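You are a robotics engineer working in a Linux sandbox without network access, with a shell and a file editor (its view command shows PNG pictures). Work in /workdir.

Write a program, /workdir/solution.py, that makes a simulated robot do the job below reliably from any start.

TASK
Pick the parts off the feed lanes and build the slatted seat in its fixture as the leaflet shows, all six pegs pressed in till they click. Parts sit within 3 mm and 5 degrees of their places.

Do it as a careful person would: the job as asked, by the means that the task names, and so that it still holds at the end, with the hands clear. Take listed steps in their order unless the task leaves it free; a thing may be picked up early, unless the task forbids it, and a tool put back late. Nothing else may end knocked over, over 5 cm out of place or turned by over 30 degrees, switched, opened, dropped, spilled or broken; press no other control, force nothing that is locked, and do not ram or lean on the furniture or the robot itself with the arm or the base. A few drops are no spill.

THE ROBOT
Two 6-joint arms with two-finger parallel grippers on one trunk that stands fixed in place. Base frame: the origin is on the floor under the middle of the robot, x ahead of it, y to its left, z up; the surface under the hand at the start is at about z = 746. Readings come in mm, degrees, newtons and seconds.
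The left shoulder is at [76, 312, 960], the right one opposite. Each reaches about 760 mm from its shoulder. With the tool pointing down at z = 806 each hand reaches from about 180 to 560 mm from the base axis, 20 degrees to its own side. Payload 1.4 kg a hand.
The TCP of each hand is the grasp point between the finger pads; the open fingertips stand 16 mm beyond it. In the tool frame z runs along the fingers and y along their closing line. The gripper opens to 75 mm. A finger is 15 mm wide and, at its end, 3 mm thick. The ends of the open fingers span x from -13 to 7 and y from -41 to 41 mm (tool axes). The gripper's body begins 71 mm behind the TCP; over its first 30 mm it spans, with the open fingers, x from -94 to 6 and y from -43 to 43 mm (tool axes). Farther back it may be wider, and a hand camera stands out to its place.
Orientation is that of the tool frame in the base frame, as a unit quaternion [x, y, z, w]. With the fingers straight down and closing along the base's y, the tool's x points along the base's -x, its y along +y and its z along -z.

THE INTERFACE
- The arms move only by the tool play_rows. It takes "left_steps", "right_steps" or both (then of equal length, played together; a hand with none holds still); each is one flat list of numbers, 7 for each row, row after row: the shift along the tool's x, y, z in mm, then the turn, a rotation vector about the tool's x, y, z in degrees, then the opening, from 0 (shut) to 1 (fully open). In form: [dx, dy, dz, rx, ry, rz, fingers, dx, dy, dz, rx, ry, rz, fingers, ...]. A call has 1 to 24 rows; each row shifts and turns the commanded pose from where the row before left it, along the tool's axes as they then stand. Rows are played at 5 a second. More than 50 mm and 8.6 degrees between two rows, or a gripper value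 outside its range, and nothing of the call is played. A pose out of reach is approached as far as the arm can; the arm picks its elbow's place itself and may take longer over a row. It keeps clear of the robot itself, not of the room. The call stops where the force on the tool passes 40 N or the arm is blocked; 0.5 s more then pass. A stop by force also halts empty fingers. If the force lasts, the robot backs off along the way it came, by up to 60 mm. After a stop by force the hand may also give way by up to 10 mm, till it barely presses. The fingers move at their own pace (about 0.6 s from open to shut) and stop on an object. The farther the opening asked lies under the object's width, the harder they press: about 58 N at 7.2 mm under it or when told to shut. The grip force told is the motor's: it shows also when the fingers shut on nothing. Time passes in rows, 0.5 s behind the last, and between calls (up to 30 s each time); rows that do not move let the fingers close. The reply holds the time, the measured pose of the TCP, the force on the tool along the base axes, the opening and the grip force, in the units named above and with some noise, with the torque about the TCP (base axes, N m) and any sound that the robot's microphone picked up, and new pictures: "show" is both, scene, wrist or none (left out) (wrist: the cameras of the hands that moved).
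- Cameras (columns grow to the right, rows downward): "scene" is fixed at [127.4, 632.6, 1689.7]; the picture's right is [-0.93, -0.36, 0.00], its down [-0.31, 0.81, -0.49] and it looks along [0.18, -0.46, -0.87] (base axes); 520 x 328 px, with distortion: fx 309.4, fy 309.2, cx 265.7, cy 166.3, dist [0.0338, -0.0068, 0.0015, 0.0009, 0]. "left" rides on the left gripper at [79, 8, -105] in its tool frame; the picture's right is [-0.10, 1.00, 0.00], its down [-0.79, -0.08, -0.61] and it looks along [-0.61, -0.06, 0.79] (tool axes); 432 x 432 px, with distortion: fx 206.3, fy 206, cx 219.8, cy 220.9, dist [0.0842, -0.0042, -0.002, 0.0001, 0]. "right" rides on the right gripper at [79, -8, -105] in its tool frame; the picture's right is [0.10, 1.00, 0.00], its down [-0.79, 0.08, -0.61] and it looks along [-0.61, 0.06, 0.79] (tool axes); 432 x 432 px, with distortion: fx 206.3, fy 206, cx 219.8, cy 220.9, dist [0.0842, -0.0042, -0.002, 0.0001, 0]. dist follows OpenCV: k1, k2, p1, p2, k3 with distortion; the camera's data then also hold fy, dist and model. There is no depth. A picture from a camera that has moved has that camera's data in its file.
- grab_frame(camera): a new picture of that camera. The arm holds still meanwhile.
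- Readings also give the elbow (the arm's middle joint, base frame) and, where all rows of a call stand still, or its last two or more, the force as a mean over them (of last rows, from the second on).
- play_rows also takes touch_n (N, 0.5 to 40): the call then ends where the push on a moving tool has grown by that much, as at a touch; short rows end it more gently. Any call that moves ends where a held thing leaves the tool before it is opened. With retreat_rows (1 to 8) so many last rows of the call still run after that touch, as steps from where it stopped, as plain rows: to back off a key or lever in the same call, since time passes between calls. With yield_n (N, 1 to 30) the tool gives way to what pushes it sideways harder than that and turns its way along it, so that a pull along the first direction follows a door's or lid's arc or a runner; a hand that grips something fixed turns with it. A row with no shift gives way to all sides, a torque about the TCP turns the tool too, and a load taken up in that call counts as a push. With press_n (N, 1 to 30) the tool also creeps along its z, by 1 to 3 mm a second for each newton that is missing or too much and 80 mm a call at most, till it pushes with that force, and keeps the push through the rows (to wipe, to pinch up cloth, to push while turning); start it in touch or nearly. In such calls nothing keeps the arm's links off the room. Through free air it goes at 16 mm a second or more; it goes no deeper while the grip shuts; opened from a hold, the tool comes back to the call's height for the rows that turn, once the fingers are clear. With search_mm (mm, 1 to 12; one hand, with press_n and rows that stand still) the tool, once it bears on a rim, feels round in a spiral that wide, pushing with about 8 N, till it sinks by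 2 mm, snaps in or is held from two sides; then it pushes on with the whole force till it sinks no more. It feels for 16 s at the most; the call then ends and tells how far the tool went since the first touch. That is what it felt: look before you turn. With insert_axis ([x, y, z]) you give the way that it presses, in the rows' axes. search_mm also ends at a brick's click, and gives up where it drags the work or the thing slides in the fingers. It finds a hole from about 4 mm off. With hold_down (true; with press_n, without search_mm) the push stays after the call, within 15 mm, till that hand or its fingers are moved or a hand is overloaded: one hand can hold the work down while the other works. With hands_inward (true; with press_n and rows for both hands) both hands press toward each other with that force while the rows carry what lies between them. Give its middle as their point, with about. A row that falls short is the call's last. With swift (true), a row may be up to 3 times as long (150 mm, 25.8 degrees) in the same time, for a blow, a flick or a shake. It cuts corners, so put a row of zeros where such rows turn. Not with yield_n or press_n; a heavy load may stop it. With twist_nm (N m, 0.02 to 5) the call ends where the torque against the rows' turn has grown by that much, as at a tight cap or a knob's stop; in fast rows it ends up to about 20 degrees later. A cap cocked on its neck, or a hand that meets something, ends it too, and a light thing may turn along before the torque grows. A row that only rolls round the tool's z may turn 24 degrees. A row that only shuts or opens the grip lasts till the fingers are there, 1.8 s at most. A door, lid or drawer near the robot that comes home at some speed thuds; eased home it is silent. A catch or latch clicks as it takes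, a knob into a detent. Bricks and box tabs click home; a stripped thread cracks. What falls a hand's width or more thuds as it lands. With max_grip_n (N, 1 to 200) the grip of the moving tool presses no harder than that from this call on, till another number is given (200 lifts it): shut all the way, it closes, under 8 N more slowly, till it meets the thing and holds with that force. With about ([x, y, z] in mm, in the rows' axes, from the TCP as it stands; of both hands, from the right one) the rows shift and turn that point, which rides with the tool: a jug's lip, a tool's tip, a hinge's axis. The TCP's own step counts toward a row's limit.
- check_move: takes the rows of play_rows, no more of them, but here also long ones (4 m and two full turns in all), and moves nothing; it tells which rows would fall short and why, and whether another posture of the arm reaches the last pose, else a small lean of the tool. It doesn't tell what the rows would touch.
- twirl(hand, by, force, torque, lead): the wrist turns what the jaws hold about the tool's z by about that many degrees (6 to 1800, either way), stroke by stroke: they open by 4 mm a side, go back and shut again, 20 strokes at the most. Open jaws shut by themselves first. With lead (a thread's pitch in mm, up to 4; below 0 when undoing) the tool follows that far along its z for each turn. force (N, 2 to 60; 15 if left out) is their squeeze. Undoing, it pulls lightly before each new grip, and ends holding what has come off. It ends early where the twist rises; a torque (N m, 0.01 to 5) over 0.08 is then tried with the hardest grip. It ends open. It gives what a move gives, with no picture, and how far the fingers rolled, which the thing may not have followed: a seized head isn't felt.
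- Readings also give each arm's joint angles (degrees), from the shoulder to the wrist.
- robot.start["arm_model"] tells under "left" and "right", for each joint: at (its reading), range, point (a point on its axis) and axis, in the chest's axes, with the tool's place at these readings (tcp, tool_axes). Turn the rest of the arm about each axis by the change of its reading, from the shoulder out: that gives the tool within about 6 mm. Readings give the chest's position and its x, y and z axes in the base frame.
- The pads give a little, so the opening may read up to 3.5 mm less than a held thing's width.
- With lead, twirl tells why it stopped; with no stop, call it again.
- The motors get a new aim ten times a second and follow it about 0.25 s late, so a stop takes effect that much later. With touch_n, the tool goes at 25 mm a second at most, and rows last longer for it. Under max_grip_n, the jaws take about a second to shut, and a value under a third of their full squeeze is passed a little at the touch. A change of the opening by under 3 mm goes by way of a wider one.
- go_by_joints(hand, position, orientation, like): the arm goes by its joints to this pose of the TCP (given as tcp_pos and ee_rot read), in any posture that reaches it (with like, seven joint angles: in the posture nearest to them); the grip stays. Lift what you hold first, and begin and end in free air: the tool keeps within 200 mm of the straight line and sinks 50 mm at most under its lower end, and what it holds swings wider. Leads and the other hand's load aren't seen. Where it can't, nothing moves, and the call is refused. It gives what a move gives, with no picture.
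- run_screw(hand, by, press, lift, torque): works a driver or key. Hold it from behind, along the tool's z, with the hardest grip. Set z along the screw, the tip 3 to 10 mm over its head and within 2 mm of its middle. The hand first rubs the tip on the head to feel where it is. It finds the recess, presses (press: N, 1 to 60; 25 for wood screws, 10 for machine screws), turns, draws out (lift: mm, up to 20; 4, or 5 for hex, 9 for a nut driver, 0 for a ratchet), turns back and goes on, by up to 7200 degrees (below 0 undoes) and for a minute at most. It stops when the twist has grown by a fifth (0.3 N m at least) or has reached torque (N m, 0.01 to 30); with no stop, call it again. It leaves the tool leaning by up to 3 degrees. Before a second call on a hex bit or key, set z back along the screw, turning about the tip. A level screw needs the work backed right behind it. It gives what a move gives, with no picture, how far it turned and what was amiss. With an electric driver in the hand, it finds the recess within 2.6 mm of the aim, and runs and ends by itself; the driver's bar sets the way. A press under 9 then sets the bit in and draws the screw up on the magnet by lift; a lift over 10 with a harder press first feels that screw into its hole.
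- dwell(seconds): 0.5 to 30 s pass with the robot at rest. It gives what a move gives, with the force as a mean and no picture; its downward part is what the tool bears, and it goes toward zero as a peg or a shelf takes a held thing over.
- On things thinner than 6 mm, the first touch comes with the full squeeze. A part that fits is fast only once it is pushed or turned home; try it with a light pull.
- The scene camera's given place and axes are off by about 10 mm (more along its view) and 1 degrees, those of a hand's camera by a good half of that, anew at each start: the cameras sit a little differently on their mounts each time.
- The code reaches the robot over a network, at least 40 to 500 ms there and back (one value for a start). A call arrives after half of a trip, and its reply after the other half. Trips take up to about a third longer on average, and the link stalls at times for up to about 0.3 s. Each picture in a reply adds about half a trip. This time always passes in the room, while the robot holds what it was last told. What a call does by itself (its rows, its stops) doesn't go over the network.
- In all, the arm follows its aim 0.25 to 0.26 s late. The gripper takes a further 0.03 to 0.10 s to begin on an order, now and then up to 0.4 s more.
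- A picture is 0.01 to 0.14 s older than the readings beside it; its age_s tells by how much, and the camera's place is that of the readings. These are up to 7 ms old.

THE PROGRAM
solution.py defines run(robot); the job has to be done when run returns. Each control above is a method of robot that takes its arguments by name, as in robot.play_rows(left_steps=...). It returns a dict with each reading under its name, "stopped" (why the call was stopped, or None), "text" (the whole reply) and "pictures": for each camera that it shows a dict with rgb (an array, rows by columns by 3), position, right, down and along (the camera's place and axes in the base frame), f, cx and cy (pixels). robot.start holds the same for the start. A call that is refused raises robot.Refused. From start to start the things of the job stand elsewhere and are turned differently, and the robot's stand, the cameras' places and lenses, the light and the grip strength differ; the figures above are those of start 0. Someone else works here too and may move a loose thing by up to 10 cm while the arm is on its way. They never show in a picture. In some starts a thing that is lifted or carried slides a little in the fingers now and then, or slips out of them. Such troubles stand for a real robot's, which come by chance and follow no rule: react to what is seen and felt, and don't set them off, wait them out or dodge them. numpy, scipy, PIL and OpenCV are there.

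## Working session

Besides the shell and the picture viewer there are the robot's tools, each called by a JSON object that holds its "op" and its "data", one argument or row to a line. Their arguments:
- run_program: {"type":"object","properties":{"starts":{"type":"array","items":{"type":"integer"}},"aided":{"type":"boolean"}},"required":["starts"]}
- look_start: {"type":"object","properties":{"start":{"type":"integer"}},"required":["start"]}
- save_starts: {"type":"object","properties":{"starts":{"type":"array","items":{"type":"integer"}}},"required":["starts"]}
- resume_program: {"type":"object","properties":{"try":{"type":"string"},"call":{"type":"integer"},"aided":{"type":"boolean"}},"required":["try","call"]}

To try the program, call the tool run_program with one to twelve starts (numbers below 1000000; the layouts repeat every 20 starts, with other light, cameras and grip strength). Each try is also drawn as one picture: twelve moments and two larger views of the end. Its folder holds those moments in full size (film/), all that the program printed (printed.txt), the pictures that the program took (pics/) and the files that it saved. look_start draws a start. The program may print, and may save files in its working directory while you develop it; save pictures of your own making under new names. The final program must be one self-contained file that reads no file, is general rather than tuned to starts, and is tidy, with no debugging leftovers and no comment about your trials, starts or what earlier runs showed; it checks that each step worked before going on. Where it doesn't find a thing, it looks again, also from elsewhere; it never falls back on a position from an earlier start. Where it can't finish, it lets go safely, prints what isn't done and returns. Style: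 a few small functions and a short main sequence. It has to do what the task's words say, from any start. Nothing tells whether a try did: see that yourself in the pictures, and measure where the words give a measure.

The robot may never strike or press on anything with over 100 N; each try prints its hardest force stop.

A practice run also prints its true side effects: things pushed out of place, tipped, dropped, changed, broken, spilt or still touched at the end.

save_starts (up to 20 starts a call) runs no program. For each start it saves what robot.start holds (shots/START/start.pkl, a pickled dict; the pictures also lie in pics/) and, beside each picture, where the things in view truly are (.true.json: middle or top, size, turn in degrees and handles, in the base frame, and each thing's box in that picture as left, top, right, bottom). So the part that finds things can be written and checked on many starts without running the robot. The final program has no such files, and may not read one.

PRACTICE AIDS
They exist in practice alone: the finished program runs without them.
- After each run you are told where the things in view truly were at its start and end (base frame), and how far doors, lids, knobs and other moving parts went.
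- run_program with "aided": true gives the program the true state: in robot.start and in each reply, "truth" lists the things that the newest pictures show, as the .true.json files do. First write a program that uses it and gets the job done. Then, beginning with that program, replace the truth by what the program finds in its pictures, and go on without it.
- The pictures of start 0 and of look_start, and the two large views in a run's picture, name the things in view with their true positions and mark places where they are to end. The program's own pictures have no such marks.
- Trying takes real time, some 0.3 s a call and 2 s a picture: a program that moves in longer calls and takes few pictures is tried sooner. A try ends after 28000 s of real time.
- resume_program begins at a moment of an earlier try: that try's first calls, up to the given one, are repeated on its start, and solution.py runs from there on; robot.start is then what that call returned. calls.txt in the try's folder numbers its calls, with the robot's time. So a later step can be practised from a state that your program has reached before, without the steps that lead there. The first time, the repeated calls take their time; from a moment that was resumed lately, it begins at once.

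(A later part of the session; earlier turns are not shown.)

{"op": "run_program", "data": {
  "starts": [507,508,509,511,512,513,514,515,516,517,518,519],
  "aided": false
}}

```text
start 507: the program ran to its end; ended at 1266 s after 872 calls; force stops 0; side effects: none; picture: runs/035_start507/film.png
truly, at the start (base frame, mm): pale seat slat middle [430.0, 528.0, 791.0], turned 0.0 degrees; brown seat slat middle [430.0, 393.0, 791.0], turned 0.0 degrees; pale seat slat middle [430.0, -209.0, 791.0], turned 0.0 degrees; brown seat slat middle [430.0, -344.0, 791.0], turned 0.0 degrees; pale seat slat middle [430.0, 258.0, 791.0], turned 0.0 degrees; square side rail middle [430.0, 317.0, 789.0], turned 0.0 degrees; square side rail middle [430.0, -150.0, 789.0], turned 0.0 degrees; flat cross rail middle [430.0, 457.0, 788.0], turned 0.0 degrees; flat cross rail middle [430.0, -280.0, 788.0], turned 0.0 degrees; brown peg middle [674.0, 339.0, 762.0], turned -74.0 degrees; brown peg middle [698.0, -7.0, 762.0], turned 145.0 degrees; brown peg middle [696.0, 185.0, 762.0], turned -66.0 degrees; brown peg middle [676.0, -191.0, 762.0], turned 57.0 degrees; brown peg middle [644.0, 294.0, 762.0], turned -163.0 degrees; brown peg middle [603.0, -9.0, 762.0], turned -106.0 degrees
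truly, at the end (base frame, mm): pale seat slat middle [546.0, 50.0, 759.0], turned 90.0 degrees; brown seat slat middle [488.0, 50.0, 759.0], turned -90.0 degrees; pale seat slat middle [314.0, 50.0, 759.0], turned 90.0 degrees; brown seat slat middle [372.0, 50.0, 759.0], turned 90.0 degrees; pale seat slat middle [430.0, 50.0, 759.0], turned -90.0 degrees; square side rail middle [430.0, 140.0, 777.0], turned 0.0 degrees; square side rail middle [430.0, -40.0, 777.0], turned 0.0 degrees; flat cross rail middle [546.0, 50.0, 781.0], turned -90.0 degrees; flat cross rail middle [314.0, 50.0, 781.0], turned 90.0 degrees; brown peg middle [546.0, -40.0, 780.0], turned 73.0 degrees; brown peg middle [430.0, -40.0, 780.0], turned 164.0 degrees; brown peg middle [314.0, -40.0, 780.0], turned -65.0 degrees
Setback: the peg slipped out of the fingers.
Done: the seat is built and all pegs are home.

start 508: the program ran to its end; ended at 1474 s after 1073 calls; force stops 0; side effects: none; picture: runs/035_start508/film.png
truly, at the start (base frame, mm): pale seat slat middle [330.0, 528.0, 791.0], turned 0.0 degrees; brown seat slat middle [330.0, 393.0, 791.0], turned 0.0 degrees; pale seat slat middle [330.0, -209.0, 791.0], turned 0.0 degrees; brown seat slat middle [330.0, -344.0, 791.0], turned 0.0 degrees; pale seat slat middle [330.0, 258.0, 791.0], turned 0.0 degrees; square side rail middle [330.0, 317.0, 789.0], turned 0.0 degrees; square side rail middle [330.0, -150.0, 789.0], turned 0.0 degrees; flat cross rail middle [330.0, 457.0, 788.0], turned 0.0 degrees; flat cross rail middle [330.0, -280.0, 788.0], turned 0.0 degrees; brown peg middle [545.0, -191.0, 762.0], turned -100.0 degrees; brown peg middle [579.0, -28.0, 762.0], turned -106.0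 degrees; brown peg middle [481.0, 102.0, 756.0], turned 89.0 degrees; brown peg middle [581.0, -133.0, 762.0], turned 118.0 degrees; brown peg middle [536.0, -120.0, 762.0], turned 3.0 degrees; leaflet middle [722.0, 38.0, 873.0], turned -90.0 degrees
truly, at the end (base frame, mm): pale seat slat middle [446.0, 50.0, 759.0], turned -90.0 degrees; brown seat slat middle [388.0, 50.0, 759.0], turned -90.0 degrees; pale seat slat middle [330.0, 50.0, 759.0], turned 90.0 degrees; brown seat slat middle [272.0, 50.0, 759.0], turned 90.0 degrees; pale seat slat middle [214.0, 50.0, 759.0], turned 90.0 degrees; square side rail middle [330.0, 140.0, 777.0], turned 0.0 degrees; square side rail middle [330.0, -40.0, 777.0], turned 0.0 degrees; flat cross rail middle [446.0, 50.0, 781.0], turned -90.0 degrees; flat cross rail middle [214.0, 50.0, 781.0], turned 90.0 degrees; brown peg middle [214.0, 139.0, 780.0], turned -41.0 degrees; brown peg middle [214.0, -40.0, 780.0], turned -40.0 degrees; brown peg middle [330.0, 139.0, 779.0], turned 4.0 degrees; brown peg middle [446.0, 140.0, 780.0], turned -80.0 degrees; brown peg middle [446.0, -40.0, 780.0], turned 99.0 degrees; brown peg middle [330.0, -40.0, 780.0], turned 13.0 degrees
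Setback: a pale slat does not go into its place.
Done: the seat is built and all pegs are home.

start 509: the program ran to its end; ended at 1408 s after 957 calls; force stops 0; side effects: none; picture: runs/035_start509/film.png
truly, at the start (base frame, mm): pale seat slat middle [430.0, 528.0, 791.0], turned 0.0 degrees; brown seat slat middle [430.0, 393.0, 791.0], turned 0.0 degrees; pale seat slat middle [430.0, -209.0, 791.0], turned 0.0 degrees; brown seat slat middle [430.0, -344.0, 791.0], turned 0.0 degrees; pale seat slat middle [430.0, 258.0, 791.0], turned 0.0 degrees; square side rail middle [430.0, 317.0, 789.0], turned 0.0 degrees; square side rail middle [430.0, -150.0, 789.0], turned 0.0 degrees; flat cross rail middle [430.0, 457.0, 788.0], turned 0.0 degrees; flat cross rail middle [430.0, -280.0, 788.0], turned 0.0 degrees; brown peg middle [645.0, -157.0, 762.0], turned -89.0 degrees; brown peg middle [599.0, -73.0, 762.0], turned -68.0 degrees; brown peg middle [591.0, -20.0, 762.0], turned -22.0 degrees; brown peg middle [682.0, -160.0, 762.0], turned 51.0 degrees; brown peg middle [598.0, 183.0, 762.0], turned -42.0 degrees; brown peg middle [614.0, 91.0, 762.0], turned 135.0 degrees
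truly, at the end (base frame, mm): pale seat slat middle [546.0, 50.0, 759.0], turned 90.0 degrees; brown seat slat middle [488.0, 50.0, 759.0], turned 90.0 degrees; pale seat slat middle [314.0, 50.0, 759.0], turned 90.0 degrees; brown seat slat middle [372.0, 50.0, 759.0], turned 90.0 degrees; pale seat slat middle [430.0, 50.0, 759.0], turned -90.0 degrees; square side rail middle [430.0, 140.0, 777.0], turned 0.0 degrees; square side rail middle [430.0, -40.0, 777.0], turned 0.0 degrees; flat cross rail middle [546.0, 50.0, 781.0], turned -90.0 degrees; flat cross rail middle [314.0, 50.0, 781.0], turned 90.0 degrees; brown peg middle [430.0, -40.0, 779.0], turned -86.0 degrees; brown peg middle [314.0, 140.0, 780.0], turned -28.0 degrees; brown peg middle [314.0, -40.0, 780.0], turned 86.0 degrees; brown peg middle [546.0, -40.0, 780.0], turned 42.0 degrees; brown peg middle [430.0, 140.0, 780.0], turned -3.0 degrees; brown peg middle [546.0, 140.0, 780.0], turned 145.0 degrees
Setback: a cross rail does not lie in its place.
Done: the seat is built and all pegs are home.

start 511: the program ran to its end; ended at 1475 s after 1035 calls; force stops 0; side effects: seat peg2 is still touched; picture: runs/035_start511/film.png
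truly, at the start (base frame, mm): pale seat slat middle [430.0, 528.0, 791.0], turned 0.0 degrees; brown seat slat middle [430.0, 393.0, 791.0], turned 0.0 degrees; pale seat slat middle [430.0, -209.0, 791.0], turned 0.0 degrees; brown seat slat middle [430.0, -344.0, 791.0], turned 0.0 degrees; pale seat slat middle [430.0, 258.0, 791.0], turned 0.0 degrees; square side rail middle [430.0, 317.0, 789.0], turned 0.0 degrees; square side rail middle [430.0, -150.0, 789.0], turned 0.0 degrees; flat cross rail middle [430.0, 457.0, 788.0], turned 0.0 degrees; flat cross rail middle [430.0, -280.0, 788.0], turned 0.0 degrees; brown peg middle [675.0, 380.0, 762.0], turned 154.0 degrees; brown peg middle [668.0, -90.0, 766.0], turned 99.0 degrees; brown peg middle [615.0, -2.0, 762.0], turned 101.0 degrees; brown peg middle [594.0, 68.0, 762.0], turned -136.0 degrees; brown peg middle [731.0, -185.0, 762.0], turned 63.0 degrees; brown peg middle [658.0, -157.0, 762.0], turned 138.0 degrees
truly, at the end (base frame, mm): pale seat slat middle [546.0, 50.0, 759.0], turned 90.0 degrees; brown seat slat middle [488.0, 50.0, 759.0], turned -90.0 degrees; pale seat slat middle [314.0, 50.0, 759.0], turned 90.0 degrees; brown seat slat middle [372.0, 50.0, 759.0], turned 90.0 degrees; pale seat slat middle [430.0, 50.0, 759.0], turned -90.0 degrees; square side rail middle [430.0, 140.0, 777.0], turned 0.0 degrees; square side rail middle [430.0, -40.0, 777.0], turned 0.0 degrees; flat cross rail middle [546.0, 50.0, 781.0], turned -90.0 degrees; flat cross rail middle [314.0, 49.0, 781.0], turned 90.0 degrees; brown peg middle [546.0, 140.0, 780.0], turned 144.0 degrees; brown peg middle [314.0, 139.0, 780.0], turned -171.0 degrees; brown peg middle [430.0, -40.0, 780.0],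 turned 111.0 degrees; brown peg middle [430.0, 140.0, 781.0], turned -138.0 degrees; brown peg middle [546.0, -40.0, 780.0], turned -15.0 degrees; brown peg middle [314.0, -40.0, 780.0], turned -104.0 degrees
Setback: a peg does not go into its hole.
Setback: a peg is no longer where it was seen.
RESULT time limit

start 512: the program ran to its end; ended at 2826 s after 1417 calls; force stops 0; side effects: none; picture: runs/035_start512/film.png
truly, at the start (base frame, mm): pale seat slat middle [430.0, 528.0, 791.0], turned 0.0 degrees; brown seat slat middle [430.0, 393.0, 791.0], turned 0.0 degrees; pale seat slat middle [430.0, -209.0, 791.0], turned 0.0 degrees; brown seat slat middle [430.0, -344.0, 791.0], turned 0.0 degrees; pale seat slat middle [430.0, 258.0, 791.0], turned 0.0 degrees; square side rail middle [430.0, 317.0, 789.0], turned 0.0 degrees; square side rail middle [430.0, -150.0, 789.0], turned 0.0 degrees; flat cross rail middle [430.0, 457.0, 788.0], turned 0.0 degrees; flat cross rail middle [430.0, -280.0, 788.0], turned 0.0 degrees; brown peg middle [592.0, 36.0, 762.0], turned -11.0 degrees; brown peg middle [666.0, 294.0, 762.0], turned 89.0 degrees; brown peg middle [697.0, -58.0, 762.0], turned -136.0 degrees; brown peg middle [618.0, 88.0, 762.0], turned 94.0 degrees; brown peg middle [588.0, 139.0, 762.0], turned 61.0 degrees; brown peg middle [678.0, -135.0, 762.0], turned 133.0 degrees
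truly, at the end (base frame, mm): pale seat slat middle [546.0, 50.0, 759.0], turned -90.0 degrees; brown seat slat middle [488.0, 50.0, 759.0], turned 90.0 degrees; pale seat slat middle [314.0, 50.0, 759.0], turned 90.0 degrees; brown seat slat middle [372.0, 50.0, 759.0], turned 90.0 degrees; pale seat slat middle [430.0, 50.0, 759.0], turned -90.0 degrees; square side rail middle [430.0, 140.0, 777.0], turned 0.0 degrees; square side rail middle [430.0, -40.0, 777.0], turned 0.0 degrees; flat cross rail middle [546.0, 50.0, 781.0], turned -90.0 degrees; flat cross rail middle [314.0, 50.0, 781.0], turned 90.0 degrees; brown peg middle [546.0, 140.0, 780.0], turned 37.0 degrees; brown peg middle [430.0, 140.0, 780.0], turned 89.0 degrees; brown peg middle [546.0, -40.0, 780.0], turned -122.0 degrees; brown peg middle [314.0, -40.0, 780.0], turned -5.0 degrees; brown peg middle [314.0, 140.0, 780.0], turned -28.0 degrees; brown peg middle [430.0, -40.0, 780.0], turned -119.0 degrees
Setback: the pale slat slipped out of the fingers.
Setback: no pale slat was found.
Setback: no pale slat was found.
Setback: no pale slat was found.
Setback: no pale slat was found.
Setback: a brown slat is no longer where it was seen.
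Setback: the side rail slipped out of the fingers.
Done: the seat is built and all pegs are home.

start 513: the program ran to its end; ended at 1816 s after 965 calls; force stops 0; side effects: none; picture: runs/035_start513/film.png
truly, at the start (base frame, mm): pale seat slat middle [380.0, 528.0, 791.0], turned 0.0 degrees; brown seat slat middle [380.0, 393.0, 791.0], turned 0.0 degrees; pale seat slat middle [380.0, -209.0, 791.0], turned 0.0 degrees; brown seat slat middle [380.0, -344.0, 791.0], turned 0.0 degrees; pale seat slat middle [380.0, 258.0, 791.0], turned 0.0 degrees; square side rail middle [380.0, 317.0, 789.0], turned 0.0 degrees; square side rail middle [380.0, -150.0, 789.0], turned 0.0 degrees; flat cross rail middle [380.0, 457.0, 788.0], turned 0.0 degrees; flat cross rail middle [380.0, -280.0, 788.0], turned 0.0 degrees; brown peg middle [610.0, 283.0, 762.0], turned -140.0 degrees; brown peg middle [656.0, 361.0, 762.0], turned 64.0 degrees; brown peg middle [648.0, -94.0, 762.0], turned 101.0 degrees; brown peg middle [538.0, -78.0, 753.0], turned -127.0 degrees; brown peg middle [614.0, -177.0, 762.0], turned -75.0 degrees; brown peg middle [553.0, 3.0, 762.0], turned 98.0 degrees
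truly, at the end (base frame, mm): pale seat slat middle [380.0, 50.0, 759.0], turned -90.0 degrees; brown seat slat middle [438.0, 50.0, 759.0], turned -90.0 degrees; pale seat slat middle [264.0, 50.0, 759.0], turned 90.0 degrees; brown seat slat middle [322.0, 50.0, 759.0], turned 90.0 degrees; pale seat slat middle [496.0, 50.0, 759.0], turned -90.0 degrees; square side rail middle [380.0, 140.0, 777.0], turned 0.0 degrees; square side rail middle [380.0, -40.0, 777.0], turned 0.0 degrees; flat cross rail middle [496.0, 50.0, 781.0], turned -90.0 degrees; flat cross rail middle [264.0, 50.0, 781.0], turned 90.0 degrees; brown peg middle [264.0, 140.0, 780.0], turned -101.0 degrees; brown peg middle [496.0, 140.0, 780.0], turned 122.0 degrees; brown peg middle [496.0, -40.0, 780.0], turned 82.0 degrees; brown peg middle [380.0, -40.0, 779.0], turned -142.0 degrees; brown peg middle [264.0, -40.0, 780.0], turned -24.0 degrees
Setback: the right hand did not get to its place.
Done: the seat is built and all pegs are home.

start 514: the program ran to its end; ended at 1580 s after 1042 calls; force stops 0; side effects: none; picture: runs/035_start514/film.png
truly, at the start (base frame, mm): pale seat slat middle [430.0, 528.0, 791.0], turned 0.0 degrees; brown seat slat middle [430.0, 393.0, 791.0], turned 0.0 degrees; pale seat slat middle [430.0, -209.0, 791.0], turned 0.0 degrees; brown seat slat middle [430.0, -344.0, 791.0], turned 0.0 degrees; pale seat slat middle [430.0, 258.0, 791.0], turned 0.0 degrees; square side rail middle [430.0, 317.0, 789.0], turned 0.0 degrees; square side rail middle [430.0, -150.0, 789.0], turned 0.0 degrees; flat cross rail middle [430.0, 457.0, 788.0], turned 0.0 degrees; flat cross rail middle [430.0, -280.0, 788.0], turned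 0.0 degrees; brown peg middle [639.0, -235.0, 762.0], turned -81.0 degrees; brown peg middle [680.0, 182.0, 762.0], turned 148.0 degrees; brown peg middle [675.0, 341.0, 762.0], turned -136.0 degrees; brown peg middle [597.0, -69.0, 762.0], turned -130.0 degrees; brown peg middle [607.0, 91.0, 762.0], turned -171.0 degrees; brown peg middle [593.0, 2.0, 762.0], turned -54.0 degrees
truly, at the end (base frame, mm): pale seat slat middle [546.0, 50.0, 759.0], turned 90.0 degrees; brown seat slat middle [488.0, 50.0, 759.0], turned 90.0 degrees; pale seat slat middle [314.0, 50.0, 759.0], turned 90.0 degrees; brown seat slat middle [372.0, 50.0, 759.0], turned 90.0 degrees; pale seat slat middle [430.0, 50.0, 759.0], turned -90.0 degrees; square side rail middle [430.0, 140.0, 777.0], turned 0.0 degrees; square side rail middle [430.0, -40.0, 777.0], turned 0.0 degrees; flat cross rail middle [546.0, 50.0, 781.0], turned -90.0 degrees; flat cross rail middle [314.0, 50.0, 781.0], turned 90.0 degrees; brown peg middle [430.0, 140.0, 779.0], turned 130.0 degrees; brown peg middle [546.0, 140.0, 780.0], turned 147.0 degrees; brown peg middle [430.0, -40.0, 780.0], turned -12.0 degrees; brown peg middle [314.0, 140.0, 780.0], turned -101.0 degrees; brown peg middle [546.0, -40.0, 780.0], turned -4.0 degrees; leaflet middle [824.0, 50.0, 873.0], turned -90.0 degrees
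Setback: a brown slat does not go into its place.
Setback: the left hand did not get to its place.
Setback: the left hand did not get to its place.
Setback: the left hand did not get to its place.
Setback: the left hand did not get to its place.
Setback: the left hand did not get to its place.
Setback: the left hand did not get to its place.
Setback: the brown slat slipped out of the fingers.
RESULT time limit

start 515: the program ran to its end; ended at 1199 s after 768 calls; force stops 0; side effects: none; picture: runs/035_start515/film.png
truly, at the start (base frame, mm): pale seat slat middle [430.0, 528.0, 791.0], turned 0.0 degrees; brown seat slat middle [430.0, 393.0, 791.0], turned 0.0 degrees; pale seat slat middle [430.0, -209.0, 791.0], turned 0.0 degrees; brown seat slat middle [430.0, -344.0, 791.0], turned 0.0 degrees; pale seat slat middle [430.0, 258.0, 791.0], turned 0.0 degrees; square side rail middle [430.0, 317.0, 789.0], turned 0.0 degrees; square side rail middle [430.0, -150.0, 789.0], turned 0.0 degrees; flat cross rail middle [430.0, 457.0, 788.0], turned 0.0 degrees; flat cross rail middle [430.0, -280.0, 788.0], turned 0.0 degrees; brown peg middle [633.0, -126.0, 762.0], turned 3.0 degrees; brown peg middle [623.0, 6.0, 762.0], turned -147.0 degrees; brown peg middle [671.0, -134.0, 762.0], turned 98.0 degrees; brown peg middle [623.0, 181.0, 762.0], turned -12.0 degrees; brown peg middle [661.0, -243.0, 762.0], turned -161.0 degrees; brown peg middle [683.0, 122.0, 762.0], turned 88.0 degrees
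truly, at the end (base frame, mm): pale seat slat middle [546.0, 50.0, 759.0], turned 90.0 degrees; brown seat slat middle [488.0, 50.0, 759.0], turned -90.0 degrees; pale seat slat middle [314.0, 50.0, 759.0], turned 90.0 degrees; brown seat slat middle [372.0, 50.0, 759.0], turned 90.0 degrees; pale seat slat middle [430.0, 50.0, 759.0], turned -90.0 degrees; square side rail middle [430.0, 140.0, 777.0], turned 0.0 degrees; square side rail middle [430.0, -40.0, 777.0], turned 0.0 degrees; flat cross rail middle [546.0, 50.0, 781.0], turned -90.0 degrees; flat cross rail middle [314.0, 50.0, 781.0], turned 90.0 degrees; brown peg middle [314.0, -40.0, 780.0], turned -46.0 degrees; brown peg middle [546.0, 140.0, 780.0], turned -99.0 degrees; brown peg middle [546.0, -40.0, 780.0], turned 155.0 degrees; brown peg middle [314.0, 140.0, 780.0], turned 57.0 degrees; brown peg middle [430.0, -40.0, 780.0], turned -140.0 degrees; brown peg middle [430.0, 140.0, 780.0], turned -12.0 degrees
Done: the seat is built and all pegs are home.

start 516: the program ran to its end; ended at 1364 s after 709 calls; force stops 0; side effects: none; picture: runs/035_start516/film.png
truly, at the start (base frame, mm): pale seat slat middle [330.0, 528.0, 791.0], turned 0.0 degrees; brown seat slat middle [330.0, 393.0, 791.0], turned 0.0 degrees; pale seat slat middle [330.0, -209.0, 791.0], turned 0.0 degrees; brown seat slat middle [330.0, -344.0, 791.0], turned 0.0 degrees; pale seat slat middle [330.0, 258.0, 791.0], turned 0.0 degrees; square side rail middle [330.0, 317.0, 789.0], turned 0.0 degrees; square side rail middle [330.0, -150.0, 789.0], turned 0.0 degrees; flat cross rail middle [330.0, 457.0, 788.0], turned 0.0 degrees; flat cross rail middle [330.0, -280.0,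 788.0], turned 0.0 degrees; brown peg middle [584.0, 25.0, 762.0], turned -150.0 degrees; brown peg middle [527.0, -9.0, 766.0], turned -86.0 degrees; brown peg middle [603.0, 64.0, 762.0], turned 81.0 degrees; brown peg middle [543.0, 254.0, 762.0], turned 98.0 degrees; brown peg middle [536.0, -235.0, 762.0], turned 67.0 degrees; leaflet middle [724.0, 50.0, 873.0], turned -90.0 degrees
truly, at the end (base frame, mm): pale seat slat middle [446.0, 50.0, 759.0], turned -90.0 degrees; brown seat slat middle [388.0, 50.0, 759.0], turned -90.0 degrees; pale seat slat middle [330.0, 50.0, 759.0], turned 90.0 degrees; brown seat slat middle [272.0, 50.0, 759.0], turned 90.0 degrees; pale seat slat middle [214.0, 50.0, 759.0], turned 90.0 degrees; square side rail middle [330.0, 140.0, 777.0], turned 0.0 degrees; square side rail middle [330.0, -40.0, 777.0], turned 0.0 degrees; flat cross rail middle [446.0, 50.0, 781.0], turned -90.0 degrees; flat cross rail middle [214.0, 50.0, 781.0], turned 90.0 degrees; brown peg middle [330.0, -40.0, 780.0], turned 73.0 degrees; brown peg middle [446.0, -40.0, 780.0], turned -115.0 degrees; brown peg middle [214.0, -40.0, 780.0], turned 66.0 degrees
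Done: the seat is built and all pegs are home.

start 517: the program ran to its end; ended at 1089 s after 688 calls; force stops 0; side effects: none; picture: runs/035_start517/film.png
truly, at the start (base frame, mm): pale seat slat middle [330.0, 528.0, 791.0], turned 0.0 degrees; brown seat slat middle [330.0, 393.0, 791.0], turned 0.0 degrees; pale seat slat middle [330.0, -209.0, 791.0], turned 0.0 degrees; brown seat slat middle [330.0, -344.0, 791.0], turned 0.0 degrees; pale seat slat middle [330.0, 258.0, 791.0], turned 0.0 degrees; square side rail middle [330.0, 317.0, 789.0], turned 0.0 degrees; square side rail middle [330.0, -150.0, 789.0], turned 0.0 degrees; flat cross rail middle [330.0, 457.0, 788.0], turned 0.0 degrees; flat cross rail middle [330.0, -280.0, 788.0], turned 0.0 degrees; brown peg middle [597.0, 280.0, 762.0], turned 145.0 degrees; brown peg middle [573.0, 230.0, 762.0], turned 162.0 degrees; brown peg middle [542.0, 348.0, 762.0], turned -57.0 degrees; brown peg middle [556.0, -111.0, 762.0], turned 173.0 degrees; brown peg middle [545.0, -219.0, 762.0], turned -52.0 degrees; brown peg middle [573.0, -37.0, 766.0], turned 50.0 degrees
truly, at the end (base frame, mm): pale seat slat middle [214.0, 50.0, 759.0], turned -90.0 degrees; brown seat slat middle [388.0, 50.0, 759.0], turned -90.0 degrees; pale seat slat middle [330.0, 50.0, 759.0], turned 90.0 degrees; brown seat slat middle [272.0, 50.0, 759.0], turned 90.0 degrees; pale seat slat middle [446.0, 50.0, 759.0], turned -90.0 degrees; square side rail middle [330.0, 140.0, 777.0], turned 0.0 degrees; square side rail middle [330.0, -40.0, 777.0], turned 0.0 degrees; flat cross rail middle [446.0, 50.0, 781.0], turned -90.0 degrees; flat cross rail middle [214.0, 50.0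, 781.0], turned 90.0 degrees; brown peg middle [446.0, 140.0, 780.0], turned 174.0 degrees; brown peg middle [330.0, 140.0, 780.0], turned 33.0 degrees; brown peg middle [446.0, -40.0, 780.0], turned 51.0 degrees
Done: the seat is built and all pegs are home.

start 518: the program ran to its end; ended at 1123 s after 737 calls; force stops 0; side effects: none; picture: runs/035_start518/film.png
truly, at the start (base frame, mm): pale seat slat middle [330.0, 528.0, 791.0], turned 0.0 degrees; brown seat slat middle [330.0, 393.0, 791.0], turned 0.0 degrees; pale seat slat middle [330.0, -209.0, 791.0], turned 0.0 degrees; brown seat slat middle [330.0, -344.0, 791.0], turned 0.0 degrees; pale seat slat middle [330.0, 258.0, 791.0], turned 0.0 degrees; square side rail middle [330.0, 317.0, 789.0], turned 0.0 degrees; square side rail middle [330.0, -150.0, 789.0], turned 0.0 degrees; flat cross rail middle [330.0, 457.0, 788.0], turned 0.0 degrees; flat cross rail middle [330.0, -280.0, 788.0], turned 0.0 degrees; brown peg middle [589.0, -103.0, 762.0], turned 124.0 degrees; brown peg middle [623.0, -238.0, 762.0], turned 168.0 degrees; brown peg middle [554.0, -255.0, 762.0], turned 47.0 degrees; brown peg middle [549.0, -172.0, 762.0], turned 11.0 degrees; leaflet middle [724.0, 50.0, 873.0], turned -90.0 degrees
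truly, at the end (base frame, mm): brown seat slat middle [388.0, 50.0, 759.0], turned -90.0 degrees; pale seat slat middle [330.0, 50.0, 759.0], turned 90.0 degrees; brown seat slat middle [272.0, 50.0, 759.0], turned 90.0 degrees; pale seat slat middle [446.0, 50.0, 759.0], turned -90.0 degrees; square side rail middle [330.0, 140.0, 777.0], turned 0.0 degrees; square side rail middle [330.0, -40.0, 777.0], turned 0.0 degrees; flat cross rail middle [446.0, 50.0, 781.0], turned -90.0 degrees; flat cross rail middle [214.0, 50.0, 781.0], turned 90.0 degrees; brown peg middle [446.0, -40.0, 780.0], turned 173.0 degrees; brown peg middle [446.0, 140.0, 780.0], turned 28.0 degrees; brown peg middle [330.0, 140.0, 780.0], turned -94.0 degrees; brown peg middle [214.0, -40.0, 780.0], turned 147.0 degrees
Done: the seat is built and all pegs are home.

start 519: the program ran to its end; ended at 958 s after 712 calls; force stops 0; side effects: none; picture: runs/035_start519/film.png
truly, at the start (base frame, mm): pale seat slat middle [430.0, 528.0, 791.0], turned 0.0 degrees; brown seat slat middle [430.0, 393.0, 791.0], turned 0.0 degrees; pale seat slat middle [430.0, -209.0, 791.0], turned 0.0 degrees; brown seat slat middle [430.0, -344.0, 791.0], turned 0.0 degrees; pale seat slat middle [430.0, 258.0, 791.0], turned 0.0 degrees; square side rail middle [430.0, 317.0, 789.0], turned 0.0 degrees; square side rail middle [430.0, -150.0, 789.0], turned 0.0 degrees; flat cross rail middle [430.0, 457.0, 788.0], turned 0.0 degrees; flat cross rail middle [430.0, -280.0, 788.0], turned 0.0 degrees; brown peg middle [591.0, 63.0, 762.0], turned -146.0 degrees; brown peg middle [624.0, 231.0, 762.0], turned 10.0 degrees; brown peg middle [591.0, 117.0, 762.0],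 turned -102.0 degrees; brown peg middle [589.0, 21.0, 762.0], turned 60.0 degrees; brown peg middle [692.0, -105.0, 762.0], turned -51.0 degrees; brown peg middle [658.0, -161.0, 762.0], turned 172.0 degrees
truly, at the end (base frame, mm): pale seat slat middle [546.0, 50.0, 759.0], turned 90.0 degrees; brown seat slat middle [488.0, 50.0, 759.0], turned -90.0 degrees; pale seat slat middle [314.0, 50.0, 759.0], turned 90.0 degrees; brown seat slat middle [372.0, 50.0, 759.0], turned 90.0 degrees; pale seat slat middle [430.0, 50.0, 759.0], turned -90.0 degrees; square side rail middle [430.0, 140.0, 777.0], turned 0.0 degrees; square side rail middle [430.0, -40.0, 777.0], turned 0.0 degrees; flat cross rail middle [546.0, 50.0, 781.0], turned -90.0 degrees; flat cross rail middle [314.0, 50.0, 781.0], turned 90.0 degrees; brown peg middle [430.0, 140.0, 779.0], turned 13.0 degrees; brown peg middle [314.0, 140.0, 781.0], turned -154.0 degrees; brown peg middle [546.0, 140.0, 780.0], turned 108.0 degrees; brown peg middle [546.0, -40.0, 780.0], turned -79.0 degrees; brown peg middle [430.0, -40.0, 780.0], turned 171.0 degrees
Done: the seat is built and all pegs are home.
```

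```bash
cd /workdir && for d in runs/035_start*; do echo -n "$d "; grep -o "rt=[0-9]*" $d/trace.txt | tail -1; done; grep -n -B9 -A3 "Setback: the left" runs/035_start514/trace.txt | grep -v "look[0-9]" | cut -c1-230 | head -70; echo; grep -n -B8 -A2 "Setback" runs/035_start513/trace.txt | cut -c1-230
```

```text
runs/035_start507 rt=6305
runs/035_start508 rt=5205
runs/035_start509 rt=7361
runs/035_start511 rt=7816
runs/035_start512 rt=7793
runs/035_start513 rt=5844
runs/035_start514 rt=7711
runs/035_start515 rt=6474
runs/035_start516 rt=6204
runs/035_start517 rt=4485
runs/035_start518 rt=5265
runs/035_start519 rt=4097
440-Setback: a brown slat does not go into its place.
441-== checkpoint 473 setback rt=1066
442-put down 200.21845162189956 [  0.   208.8   41.21  45.     0.     0.  ]
443-  [call 482 t=693.9] left hand out of reach, approached as far as the arm can: row 1 (row 1: joint 4 at its end (1 is at the shoulder); short by 6.0 mm and 2.0 degrees)
444-    settled 6 [13.86 -0.16 -2.45 -0.24  3.7   0.8 ]
445-  refind brown slat [ -0.98  -3.17 -18.2   -2.55  -8.81   2.37] 0.0 0.4 JUMP
447-  [call 484 t=695.4] left hand out of reach, approached as far as the arm can: row 1 (row 1: joint 4 at its end (1 is at the shoulder); short by 4.0 mm and 7.0 degrees)
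448-    settled 0 [ 23.51 -19.68  15.05 -13.09  36.17  13.25]
449:Setback: the left hand did not get to its place.
450-== checkpoint 484 setback rt=1091
451-put down 200.74083124446858 [  0.   208.8   41.21   0.   -68.88 166.3 ]
452-  [call 485 t=697.0] left hand out of reach, approached as far as the arm can: row 2 (row 2: joint 4 at its end (1 is at the shoulder); short by 31.0 mm and 3.0 degrees)
453-  [call 486 t=698.5] left hand out of reach, approached as far as the arm can: row 2 (row 2: joint 4 at its end (1 is at the shoulder); short by 23.0 mm and 2.0 degrees)
454-  [call 487 t=703.0] left hand out of reach, approached as far as the arm can: row 19 (row 19: joint 6 at its end (1 is at the shoulder); short by 3.0 mm and 5.0 degrees)
455-    settled 0 [ -3.75  16.94  -5.93  26.33  -5.36 -36.24]
456:Setback: the left hand did not get to its place.
457-== checkpoint 487 setback rt=1105
458-put down 200.5319085684207 [  0.   208.8   41.21  45.     0.     0.  ]
459-  [call 496 t=719.0] left hand out of reach, approached as far as the arm can: row 1 (row 1: joint 4 at its end (1 is at the shoulder); short by 4.0 mm and 2.0 degrees)
460-    settled 5 [11.57  3.1   3.29 -1.46  3.46  1.51]
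461-  refind brown slat [ 1.75 -0.59 -3.2   0.7   5.85 -1.14] 0.26 0.45 JUMP
463-  [call 498 t=720.6] left hand out of reach, approached as far as the arm can: row 1 (row 1: joint 4 at its end (1 is at the shoulder); short by 4.0 mm and 6.0 degrees)
464-    settled 0 [ 17.86 -10.97  27.86 -16.23  28.89  18.84]
465:Setback: the left hand did not get to its place.
466-== checkpoint 498 setback rt=1136
467-put down 202.3666581117105 [  0.   208.8   41.21   0.   -68.88 166.3 ]
468-  [call 499 t=722.0] left hand out of reach, approached as far as the arm can: row 1 (row 1: joint 4 at its end (1 is at the shoulder); short by 12.0 mm and 0.0 degrees)
469-  [call 500 t=723.5] left hand out of reach, approached as far as the arm can: row 2 (row 2: joint 4 at its end (1 is at the shoulder); short by 30.0 mm and 4.0 degrees)
470-  [call 501 t=724.6] left hand out of reach, approached as far as the arm can: row 1 (row 1: joint 4 at its end (1 is at the shoulder); short by 1.0 mm and 6.0 degrees)
471-    settled 0 [  67.31    5.29   43.21 -103.89   24.34  139.35]
472:Setback: the left hand did not get to its place.
473-== checkpoint 501 setback rt=1145
474-put down 200.43468106229236 [  0.   208.8   41.21  45.     0.     0.  ]
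475-    settled 9 [11.6  -0.44  0.24 -0.29  3.19  0.84]
476-  refind brown slat [-1.29  0.91  5.56 -0.07  3.14 -0.17] 0.45 0.5 
478-  [call 514 t=737.8] left hand out of reach, approached as far as the arm can: row 1 (row 1: joint 4 at its end (1 is at the shoulder); short by 3.0 mm and 7.0 degrees)
479-    settled 0 [ 18.62 -17.23  30.59 -15.37  32.18  18.26]
480:Setback: the left hand did not get to its place.
481-== checkpoint 514 setback rt=1170
482-put down 200.40423190454567 [  0.   208.8   41.21  45.     0.     0.  ]
483-  [call 515 t=739.3] left hand out of reach, approached as far as the arm can: row 1 (row 1: joint 4 at its end (1 is at the shoulder); short by 17.0 mm and 0.0 degrees)
484-  [call 516 t=740.2] left hand out of reach, approached as far as the arm can: row 1 (row 1: joint 4 at its end (1 is at the shoulder); short by 11.0 mm and 1.0 degrees)
485-  [call 517 t=741.1] left hand out of reach, approached as far as the arm can: row 1 (row 1: joint 4 at its end (1 is at the shoulder); short by 12.0 mm and 5.0 degrees)
486-    settled 0 [10.91 -7.49 12.42 -2.73  3.6   3.05]
487:Setback: the left hand did not get to its place.
488-== checkpoint 517 setback rt=1176
489-put down 203.46643717856256 [  0.   208.8   41.21   0.   -68.88 166.3 ]
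490-  [call 518 t=742.5] left hand out of reach, approached as far as the arm can: row 1 (row 1: joint 4 at its end (1 is at the shoulder); short by 23.0 mm and 0.0 degrees)

627-  refind peg [-0.43  0.58  0.28 -1.02 -0.39 -0.01] 0.48 0.56 
628-  look168 right t=1383.1 rt=4881 cpu=225 c=751 innov [-0.  -0.  -0.1 -0.   0.   0. ] fi0.72/35 st0.92/88 pa0.78/24 si0.83/22 cr0.72/57 pe0.84/59 le1.00/85 pe0.74/44
629-peg at [ 149.14 -128.71   11.36  -95.61   -2.39  150.24] 0.5114120274200249
630-    settled 1 [ 0.43 -2.51 -0.46  0.55  0.02  0.29]
631-  look169 right t=1385.8 rt=4884 cpu=225 c=753 innov [-0.5  0.5  0.5 -0.1 -0.1  0. ] fi0.84/28 st0.90/44 pa0.66/24 si0.38/22 cr0.73/43 pe0.63/58 le1.00/85
632-peg at [ 149.14 -128.71   11.36  -95.61   -2.39  150.24] 0.0
633-    settled 9 [ 1.56 -2.74  1.36  0.24  0.23  0.07]
634-    settled 9 [ 1.13 -1.01  5.06 -0.14 -0.06  0.11]
635:Setback: the right hand did not get to its place.
636-== checkpoint 773 setback rt=4909
637-== checkpoint 775 peg rt=4915
```

```bash
cd /workdir && grep -E "Setback|stray|^stock|checkpoint" runs/035_start512/trace.txt | cut -c1-210 | head -50; echo; grep -B12 -A12 "Setback" runs/035_start509/trace.txt | grep -v "settled" | cut -c1-260
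```

```text
stock [0, 0, 0, 0, 0]
== checkpoint 53 pale slat rt=196
== checkpoint 95 pale slat rt=299
== checkpoint 143 pale slat rt=415
Setback: the pale slat slipped out of the fingers.
== checkpoint 162 setback rt=448
stray pale slat [29, 27, -3, -15, 48, 13, -17, 1] (array([-11.48, 565.5 ,  24.53, 177.92,  11.71,  -9.98]), np.float64(0.48))
stray pale slat [-93, -87, -23, -64, -97, -113, -68, -110] (array([-26.88, 579.07,  10.13,   8.91, 172.82,  -5.88]), np.float64(0.42))
! stray pale slat [-26.88 579.07  10.13   8.91 172.82  -5.88] 0.4233283474599745 
stock [-1, 0, 0, 0, 0]
stray pale slat [-64, -64, -74, 7, -45, -37, 11, 33] (array([  1.61, 576.68,   7.85,   2.23,   6.65,   7.89]), np.float64(0.53))
stray pale slat [-183, -210, -122, -107, -161, -144, -38, -102] (array([  4.89, 576.79,  19.2 ,   2.01,  11.89,   7.69]), np.float64(0.43))
! stray pale slat [  4.89 576.79  19.2    2.01  11.89   7.69] 0.4267247312635307 
stock [-1, 0, 0, 0, 0]
stray pale slat [0, 2, -17, -28, -2, 4, -11, -48] (array([ -4.87, 578.09,  13.52, 154.75,  12.8 ,  -5.14]), np.float64(0.46))
stray pale slat [49, 58, -48, -59, 83, 81, -24, -22] (array([-9.93,  6.65, 25.54,  3.23,  3.57, 89.83]), np.float64(0.56))
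! stray pale slat [-9.93  6.65 25.54  3.23  3.57 89.83] 0.5621900621900622 
stock [-1, 0, 0, 0, 0]
== checkpoint 268 pale slat rt=798
Setback: no pale slat was found.
== checkpoint 268 setback rt=798
stray pale slat [-44, -54, -101, 2, -85, -138, -180, -157] (array([ -0.78, 573.33,  10.54,   4.79,   8.41,   9.74]), np.float64(0.5))
stray pale slat [-94, -72, -160, -141, -140, -144, -117, -98] (array([ -2.78, 569.6 ,  21.72, -19.7 ,   8.23,  13.93]), np.float64(0.3))
! stray pale slat [ -2.78 569.6   21.72 -19.7    8.23  13.93] 0.3043205506215104 
stock [-1, 0, 0, 0, 0]
stray pale slat [31, 28, -5, 0, 19, 25, -30, -31] (array([ -31.21,  557.33,   34.87,   -0.18,  -24.46, -177.63]), np.float64(0.46))
stray pale slat [102, 100, 18, -18, 83, 86, -7, -9] (array([-4.14, -8.46, 18.76,  1.71,  4.43, 89.33]), np.float64(0.55))
! stray pale slat [-4.14 -8.46 18.76  1.71  4.43 89.33] 0.5512247551082502 
stock [-1, 0, 0, 0, 0]
stray pale slat [-97, -71, 18, -10, -94, -94, 2, -10] (array([  1.64, 555.02,  24.29,   7.58,  12.08,  14.42]), np.float64(0.45))
stray pale slat [103, 106, -99, -95, 199, 142, 44, 21] (array([-1.67, -0.42, 11.64, -1.38,  0.61, 89.33]), np.float64(0.8))
! stray pale slat [-1.67 -0.42 11.64 -1.38  0.61 89.33] 0.7967958516919941 
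stock [-1, 0, 0, 0, 0]
== checkpoint 374 pale slat rt=1163
Setback: no pale slat was found.
== checkpoint 374 setback rt=1163
stray pale slat [-123, -107, -110, -152, -125, -132, -62, -92] (array([-30.17, 566.06,  17.65,  12.19,  12.34,  12.19]), np.float64(0.37))
stray pale slat [77, 77, -11, -27, 72, 64, -20, -11] (array([  -7.55,    4.96,   23.8 , -128.17, -124.3 ,    9.54]), np.float64(0.53))
! stray pale slat [  -7.55    4.96   23.8  -128.17 -124.3     9.54] 0.534809508508641 
stock [-1, 0, 0, 0, 0]
stray pale slat [-2, -37, 74, 71, -12, 29, 53, 65] (array([-31.64, 552.42,  32.37,  -0.57, 178.64,  17.03]), np.float64(0.57))
stray pale slat [27, 28, -50, -6, 11, 5, -39, -38] (array([  -5.88,   16.08,   22.66, -127.71, -124.01,   10.69]), np.float64(0.46))
! stray pale slat [  -5.88   16.08   22.66 -127.71 -124.01   10.69] 0.4577303568653856 
stock [-1, 0, 0, 0, 0]
stray pale slat [-37, -34, -55, -82, -93, -90, -57, -70] (array([ -5.73, 572.64,  16.8 , 154.38,  14.5 ,  -6.3 ]), np.float64(0.36))
stray pale slat [61, 69, -86, -83, 117, 110, 9, 27] (array([-4.56,  4.23, 16.54,  0.64,  1.35, 89.75]), np.float64(0.67))
! stray pale slat [-4.56  4.23 16.54  0.64  1.35 89.75] 0.6744041696280502 
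stock [-1, 0, 0, 0, 0]
== checkpoint 479 pale slat rt=1521
Setback: no pale slat was found.

  look90 left t=770.2 rt=1929 cpu=73 c=531 innov [ 0.6 -0.2 -1.1 -0.   0.2  0.1] fi0.81/27 st0.98/76 pa0.65/71 pa0.87/12 pa0.64/11 br1.00/43 br0.73/53 si0.55/51 si0.67/25 cr0.67/50 le1.00/99 pe0.97/107 pe0.68/107 pe0.94/14 pe0.44/72 cr*0.93/73
heights 0.4 1.0 2.3 
  moved [ 2.69 -1.12  5.05  0.87  0.49 -0.16]
  moved [ -4.09   0.43 -10.1   -0.86  -0.37   0.35]
  moved [-2.35  4.75 -1.98 -1.11 -0.5   0.37]
  look91 left t=775.5 rt=1958 cpu=74 c=538 innov [-1.1 -1.   3.  -0.1  0.   0.6] fi0.00/75 st0.02/93 pa0.03/105 pa0.21/20 pa0.36/59 br0.49/90 br0.06/89 si0.20/61 si0.27/118 cr0.39/76 cr0.35/125 le1.00/99 pe0.97/107 pe0.23/108 pe0.44/72
seen [ 0.68  2.51  0.74 -0.05  1.09  0.05] 0.3018345652109899
  refind cross rail [-5.25 -6.36 14.96  6.1   1.82 -0.04] 0.13 0.4 JUMP
  look92 left t=782.4 rt=1965 cpu=75 c=540 innov [ 0.7 -0.3  0.5  0.   0.2  0.1] fi0.36/55 st0.49/157 pa0.17/72 br0.12/34 si0.00/20 cr0.31/141 le1.00/99 pe0.97/107 pe0.23/108 pe0.44/72
  look93 left t=785.3 rt=1969 cpu=75 c=542 innov [ 0.8  0.7  1.6 -0.3 -0.   0.3] fi0.53/17 st0.94/138 si0.94/9 cr0.41/105 le1.00/99 pe0.97/107 pe0.23/108 pe0.54/59
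doubt (-12, array([ 1.15,  1.78, -0.92, -9.05,  0.1 ,  0.14]), np.float64(0.33)) (-46, array([ 1.14,  3.41,  1.19,  2.41,  1.86, -0.79]), np.float64(0.26)) (16, array([-5.95, -7.98, 10.75, -1.03,  0.89,  0.52]), np.float64(0.42)) (-63, array([  0.36,   2.06,  
placed cross rail [-5.95 -7.98 10.75 -1.03  0.89  0.52] 0.3402889733840305 
Setback: a cross rail does not lie in its place.
== checkpoint 542 setback rt=1970
== checkpoint 543 cross rail rt=1975
plan [9.92] left [108.02   5.95  42.25  -0.11   1.5  -89.48] [116.   0. -90.] [  0.   0.  38. -20. -10.] 1.8
  look94 left t=799.7 rt=1984 cpu=77 c=548 innov [ 0.9 -0.2 -0.1 -0.1  0.1  0.2] fi0.96/59 st1.00/93 pa0.67/93 pa0.67/24 pa1.00/73 br0.58/90 br0.91/51 si0.84/93 si0.85/75 cr0.81/81 le1.00/99 pe0.97/107 pe0.69/106 pe0.82/60 pe0.54/59 cr0.35/159
  refind cross rail [  5.15   4.55 -11.35   4.81  -0.99  -0.63] 0.35 0.72 JUMP
  look95 left t=799.7 rt=1987 cpu=78 c=549 innov [ 0.2  0.  -0.   0.   0.  -0. ] fi0.90/59 st0.99/92 pa0.67/93 pa0.67/24 pa1.00/80 br0.58/90 br0.93/51 si0.86/98 si0.84/81 cr0.75/81 le1.00/99 pe0.97/107 pe0.72/106 pe0.78/61 pe0.54/59 cr0.86/152
  look96 left t=805.6 rt=1993 cpu=78 c=554 innov [ 0.5 -0.1 -1.   0.   0.1  0.1] fi0.73/48 st1.00/80 pa0.61/65 pa0.76/14 pa1.00/37 br1.00/41 br0.70/60 si0.68/59 si0.78/43 cr0.79/51 le1.00/99 pe0.97/107 pe0.83/105 pe0.79/29 pe0.54/59 cr0.83/138
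  refind cross rail [ 0.09  0.01 -0.37 -0.38  0.07  0.02] 0.73 0.75 
  look97 left t=805.6 rt=1997 cpu=79 c=555 innov [ 0.   0.1 -0.1  0.   0.   0. ] fi0.90/48 st1.00/79 pa0.61/65 pa0.84/14 pa1.00/37 br1.00/41 br0.68/59 si0.70/59 si0.81/43 cr0.79/51 le1.00/99 pe0.97/107 pe0.82/105 pe0.88/28 pe0.54/59 cr0.84/138
```

```bash
cd /workdir && awk 'NR<=441' runs/035_start514/trace.txt | awk '/^plan/{buf=""} {buf=buf"\n"$0} END{print buf}' | grep -v -E "settled|  bear|look[0-9]" | cut -c1-150; grep -o "look[0-9]* left t=[0-9.]*" runs/035_start514/trace.txt | sed -n '20,45p' | tr '\n' ' '; echo; awk '/Setback/{print buf; exit} /^plan/{buf=""} {buf=buf"\n"$0}' runs/035_start508/trace.txt | grep -v -E "settled|  bear|look[0-9]" | cut -c1-150
```

```text
plan [15.29] left [ -0.12 344.09  39.95  44.56  -0.05  -0.07] [58.  0. 90.] [  0.   0. -38.   0.  10.] 3.7
  refind brown slat [ 0.59 -0.12 -0.09 -3.17  0.33 -0.16] 0.66 0.75 
at grasp [ 0.16  0.72  0.68 -0.16 -0.25  0.2 ]
opening 43.7
  refind brown slat [-0.57  0.69  5.38 -0.66  2.91 -0.51] 0.49 0.53 
in hand [-0.31 -0.42 -1.57  2.    0.43 -0.67]
  refind brown slat [-0.    0.03  0.06  0.13 -0.03 -0.01] 0.49 0.49 
  refind brown slat [10.89  0.4   7.78 -2.05  1.57 -0.43] 0.45 0.56 
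hover [-0.1   0.14 13.7   0.04 -0.01  0.1 ]
down [ 0.39 -1.47  7.3  -0.03  0.06  0.1 ] [-5.4  2.8  5.6]
relaxed [-0.82  0.15  0.88  6.02  1.19  0.59] [-0.5  0.2  2.2]
  refind brown slat [10.78 -0.14 -0.83  0.46 -6.    1.05] 0.06 0.31 JUMP
heights -0.1 0.1 15.3 
retry brown slat [58.  0.]
  refind brown slat [-0.07  0.11 -0.54  0.76  0.34  0.2 ] 0.47 0.48 
  refind brown slat [ 0.27  2.06 12.45 -1.34  4.89 -1.66] 0.48 0.44 
hover [ 0.41 -0.31 14.88 -0.11  0.1  -0.08]
down [ 0.01 -0.93  9.2  -0.05 -0.13 -0.06] [-3.   0.4  6.1]
relaxed [-16.22  -7.5   10.93  -1.17   1.97  -0.18] [-1.2  1.2 -1.6]
  refind brown slat [-7.39  1.47  8.72 -0.84 -2.99  0.56] 0.13 0.39 JUMP
heights 10.1 20.7 24.2 
retry brown slat [58.  0.]
  refind brown slat [  7.52  -2.04 -12.82  -0.02  -3.     0.47] 0.03 0.46 JUMP
  refind brown slat [-1.51  1.65 11.36 -0.85  2.67 -0.59] 0.44 0.42 
hover [-0.05  0.01 14.91  0.14  0.24  0.13]
down [-1.55 -2.3   8.7  -0.01  0.57  0.03] [-2.8  1.5  4. ]
relaxed [-14.13   1.57   7.65   1.8    3.57   1.07] [-0.5  0.3  0. ]
  refind brown slat [-3.7  -0.5  -3.39  0.33 -8.38  1.98] 0.15 0.45 JUMP
heights 6.3 5.6 18.4 
retry brown slat [58.  0.]
  refind brown slat [ 2.4   0.12  1.07 -0.12  2.69 -0.77] 0.48 0.49 
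  refind brown slat [-4.05  1.3   7.59 -0.35 -5.39  1.59] 0.26 0.39 JUMP
hover [-1.86 -2.63 20.17 -0.41  1.31 -0.18]
down [-2.47 -2.4  18.9  -0.49  1.88 -0.38] [-6.4  3.2 16.6]
relaxed [ 5.92 -4.47 14.74 -0.64  1.62  0.43] [-4.2  0.7 10.1]
  refind brown slat [-3.92  1.99 11.29  0.22 -3.08  0.33] 0.08 0.45 JUMP
heights 14.3 30.1 32.8 
retry brown slat [58.  0.]
Setback: a brown slat does not go into its place.
== checkpoint 473 setback rt=1066
look40 left t=281.9 look41 left t=283.4 look42 left t=291.2 look43 left t=300.3 look44 left t=302.7 look45 left t=359.9 look46 left t=366.9 look47 left t=368.6 look48 left t=390.7 look49 left t=395.8 look57 left t=458.2 look58 left t=459.7 look59 left t=459.7 look60 left t=468.0 look61 left t=477.2 look62 left t=479.7 look63 left t=508.6 look64 left t=513.1 look65 left t=515.6 look66 left t=560.5 look67 left t=566.6 look68 left t=568.3 look69 left t=615.5 look70 left t=621.6 look71 left t=623.4 look72 left t=677.6 

plan [11.76  7.9  11.48] right [ -0.12 208.54  41.15  45.71   0.06  -0.04] [-116.    0.   90.] [ 0.  0. 38.  0. -5.] 0.9
at grasp [-0.25 -0.27  0.96  0.21  0.04 -0.04]
opening 42.0
  refind pale slat [-0.22  0.71  0.45  3.32  0.94  0.07] 0.75 0.78 
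in hand [ 0.99 -0.07 -0.39 -3.16 -0.03  0.18]
  refind pale slat [-0.4   0.29 -3.43  0.6   4.99  0.56] 0.45 0.76 JUMP
  refind pale slat [-0.06  0.14 -1.36  0.86  0.67  0.08] 0.78 0.79 
hover [-0.57  0.19 13.14  0.05  0.18 -0.06]
down [ 0.86 -0.75  7.35 -0.11  0.03 -0.06] [-1.6 -2.4  4.9]
relaxed [ 8.17  1.16  1.25  0.45 -4.56  0.26] [-0.6  0.2 -0.9]
  moved [ 1.06 -1.72 -0.07  0.02  0.05  0.02]
  refind pale slat [ 0.01 -0.14 -1.13  0.25  3.45 -0.19] 0.57 0.78 JUMP
heights 0.4 3.6 7.5 
retry pale slat [-116.    0.]
  moved [ 1.14 -1.76  0.09  0.06 -0.02  0.09]
  refind pale slat [-0.05 -0.01  0.08  0.08  0.02 -0.03] 0.77 0.78 
  moved [ 1.   -2.01  0.18  0.04 -0.12  0.19]
  refind pale slat [-0.03  0.03 -0.27  0.3   0.18  0.02] 0.78 0.78 
hover [-0.08 -0.06 13.65  0.14  0.18 -0.17]
down [ 0.23  0.25  7.81  0.07  0.26 -0.18] [-1.3 -1.7  6.4]
relaxed [ 6.65 -6.1   6.35 -1.63 -0.1   0.01] [-1.3 -2.8  1.3]
  refind pale slat [-0.3   0.04  1.59 -0.    0.38  0.11] 0.78 0.78 
heights 6.0 6.8 8.6 
retry pale slat [-116.    0.]
  moved [ 1.15 -1.64  0.25  0.06 -0.02  0.04]
  refind pale slat [-0.05 -0.1   1.73 -0.44 -0.7  -0.01] 0.77 0.78 
  refind pale slat [-0.07 -0.08  0.2  -0.16  0.01 -0.03] 0.78 0.78 
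hover [-0.7  -0.57 13.17  0.06  0.26 -0.08]
down [ 1.1  -0.45  7.15 -0.01  0.19 -0.09] [-2.4 -3.8  4.5]
relaxed [ 9.79 -2.75  6.78 -1.49 -0.66 -0.45] [-0.2  0.1 -0.5]
  refind pale slat [-0.03  0.01  0.54  0.18  1.11  0.02] 0.78 0.78 
heights 6.3 7.1 8.0 
retry pale slat [-116.    0.]
  refind pale slat [-0.11 -0.11  0.11 -0.26  0.19 -0.05] 0.78 0.78 
  refind pale slat [-0.03  0.01  0.35  0.   -0.1   0.03] 0.77 0.78 
hover [-0.33 -0.07 14.21  0.06 -0.04 -0.17]
down [ 3.21 -0.07  3.54 -0.05 -0.99 -0.74] [-0.9  0.2  2. ]
relaxed [4.57 1.93 1.84 1.23 4.2  0.19] [0.6 2.2 3.2]
  refind pale slat [-0.48 -0.08  4.42 -0.62 -5.4  -0.05] 0.46 0.74 JUMP
heights 1.1 3.4 7.2 
retry pale slat [-116.    0.]
```

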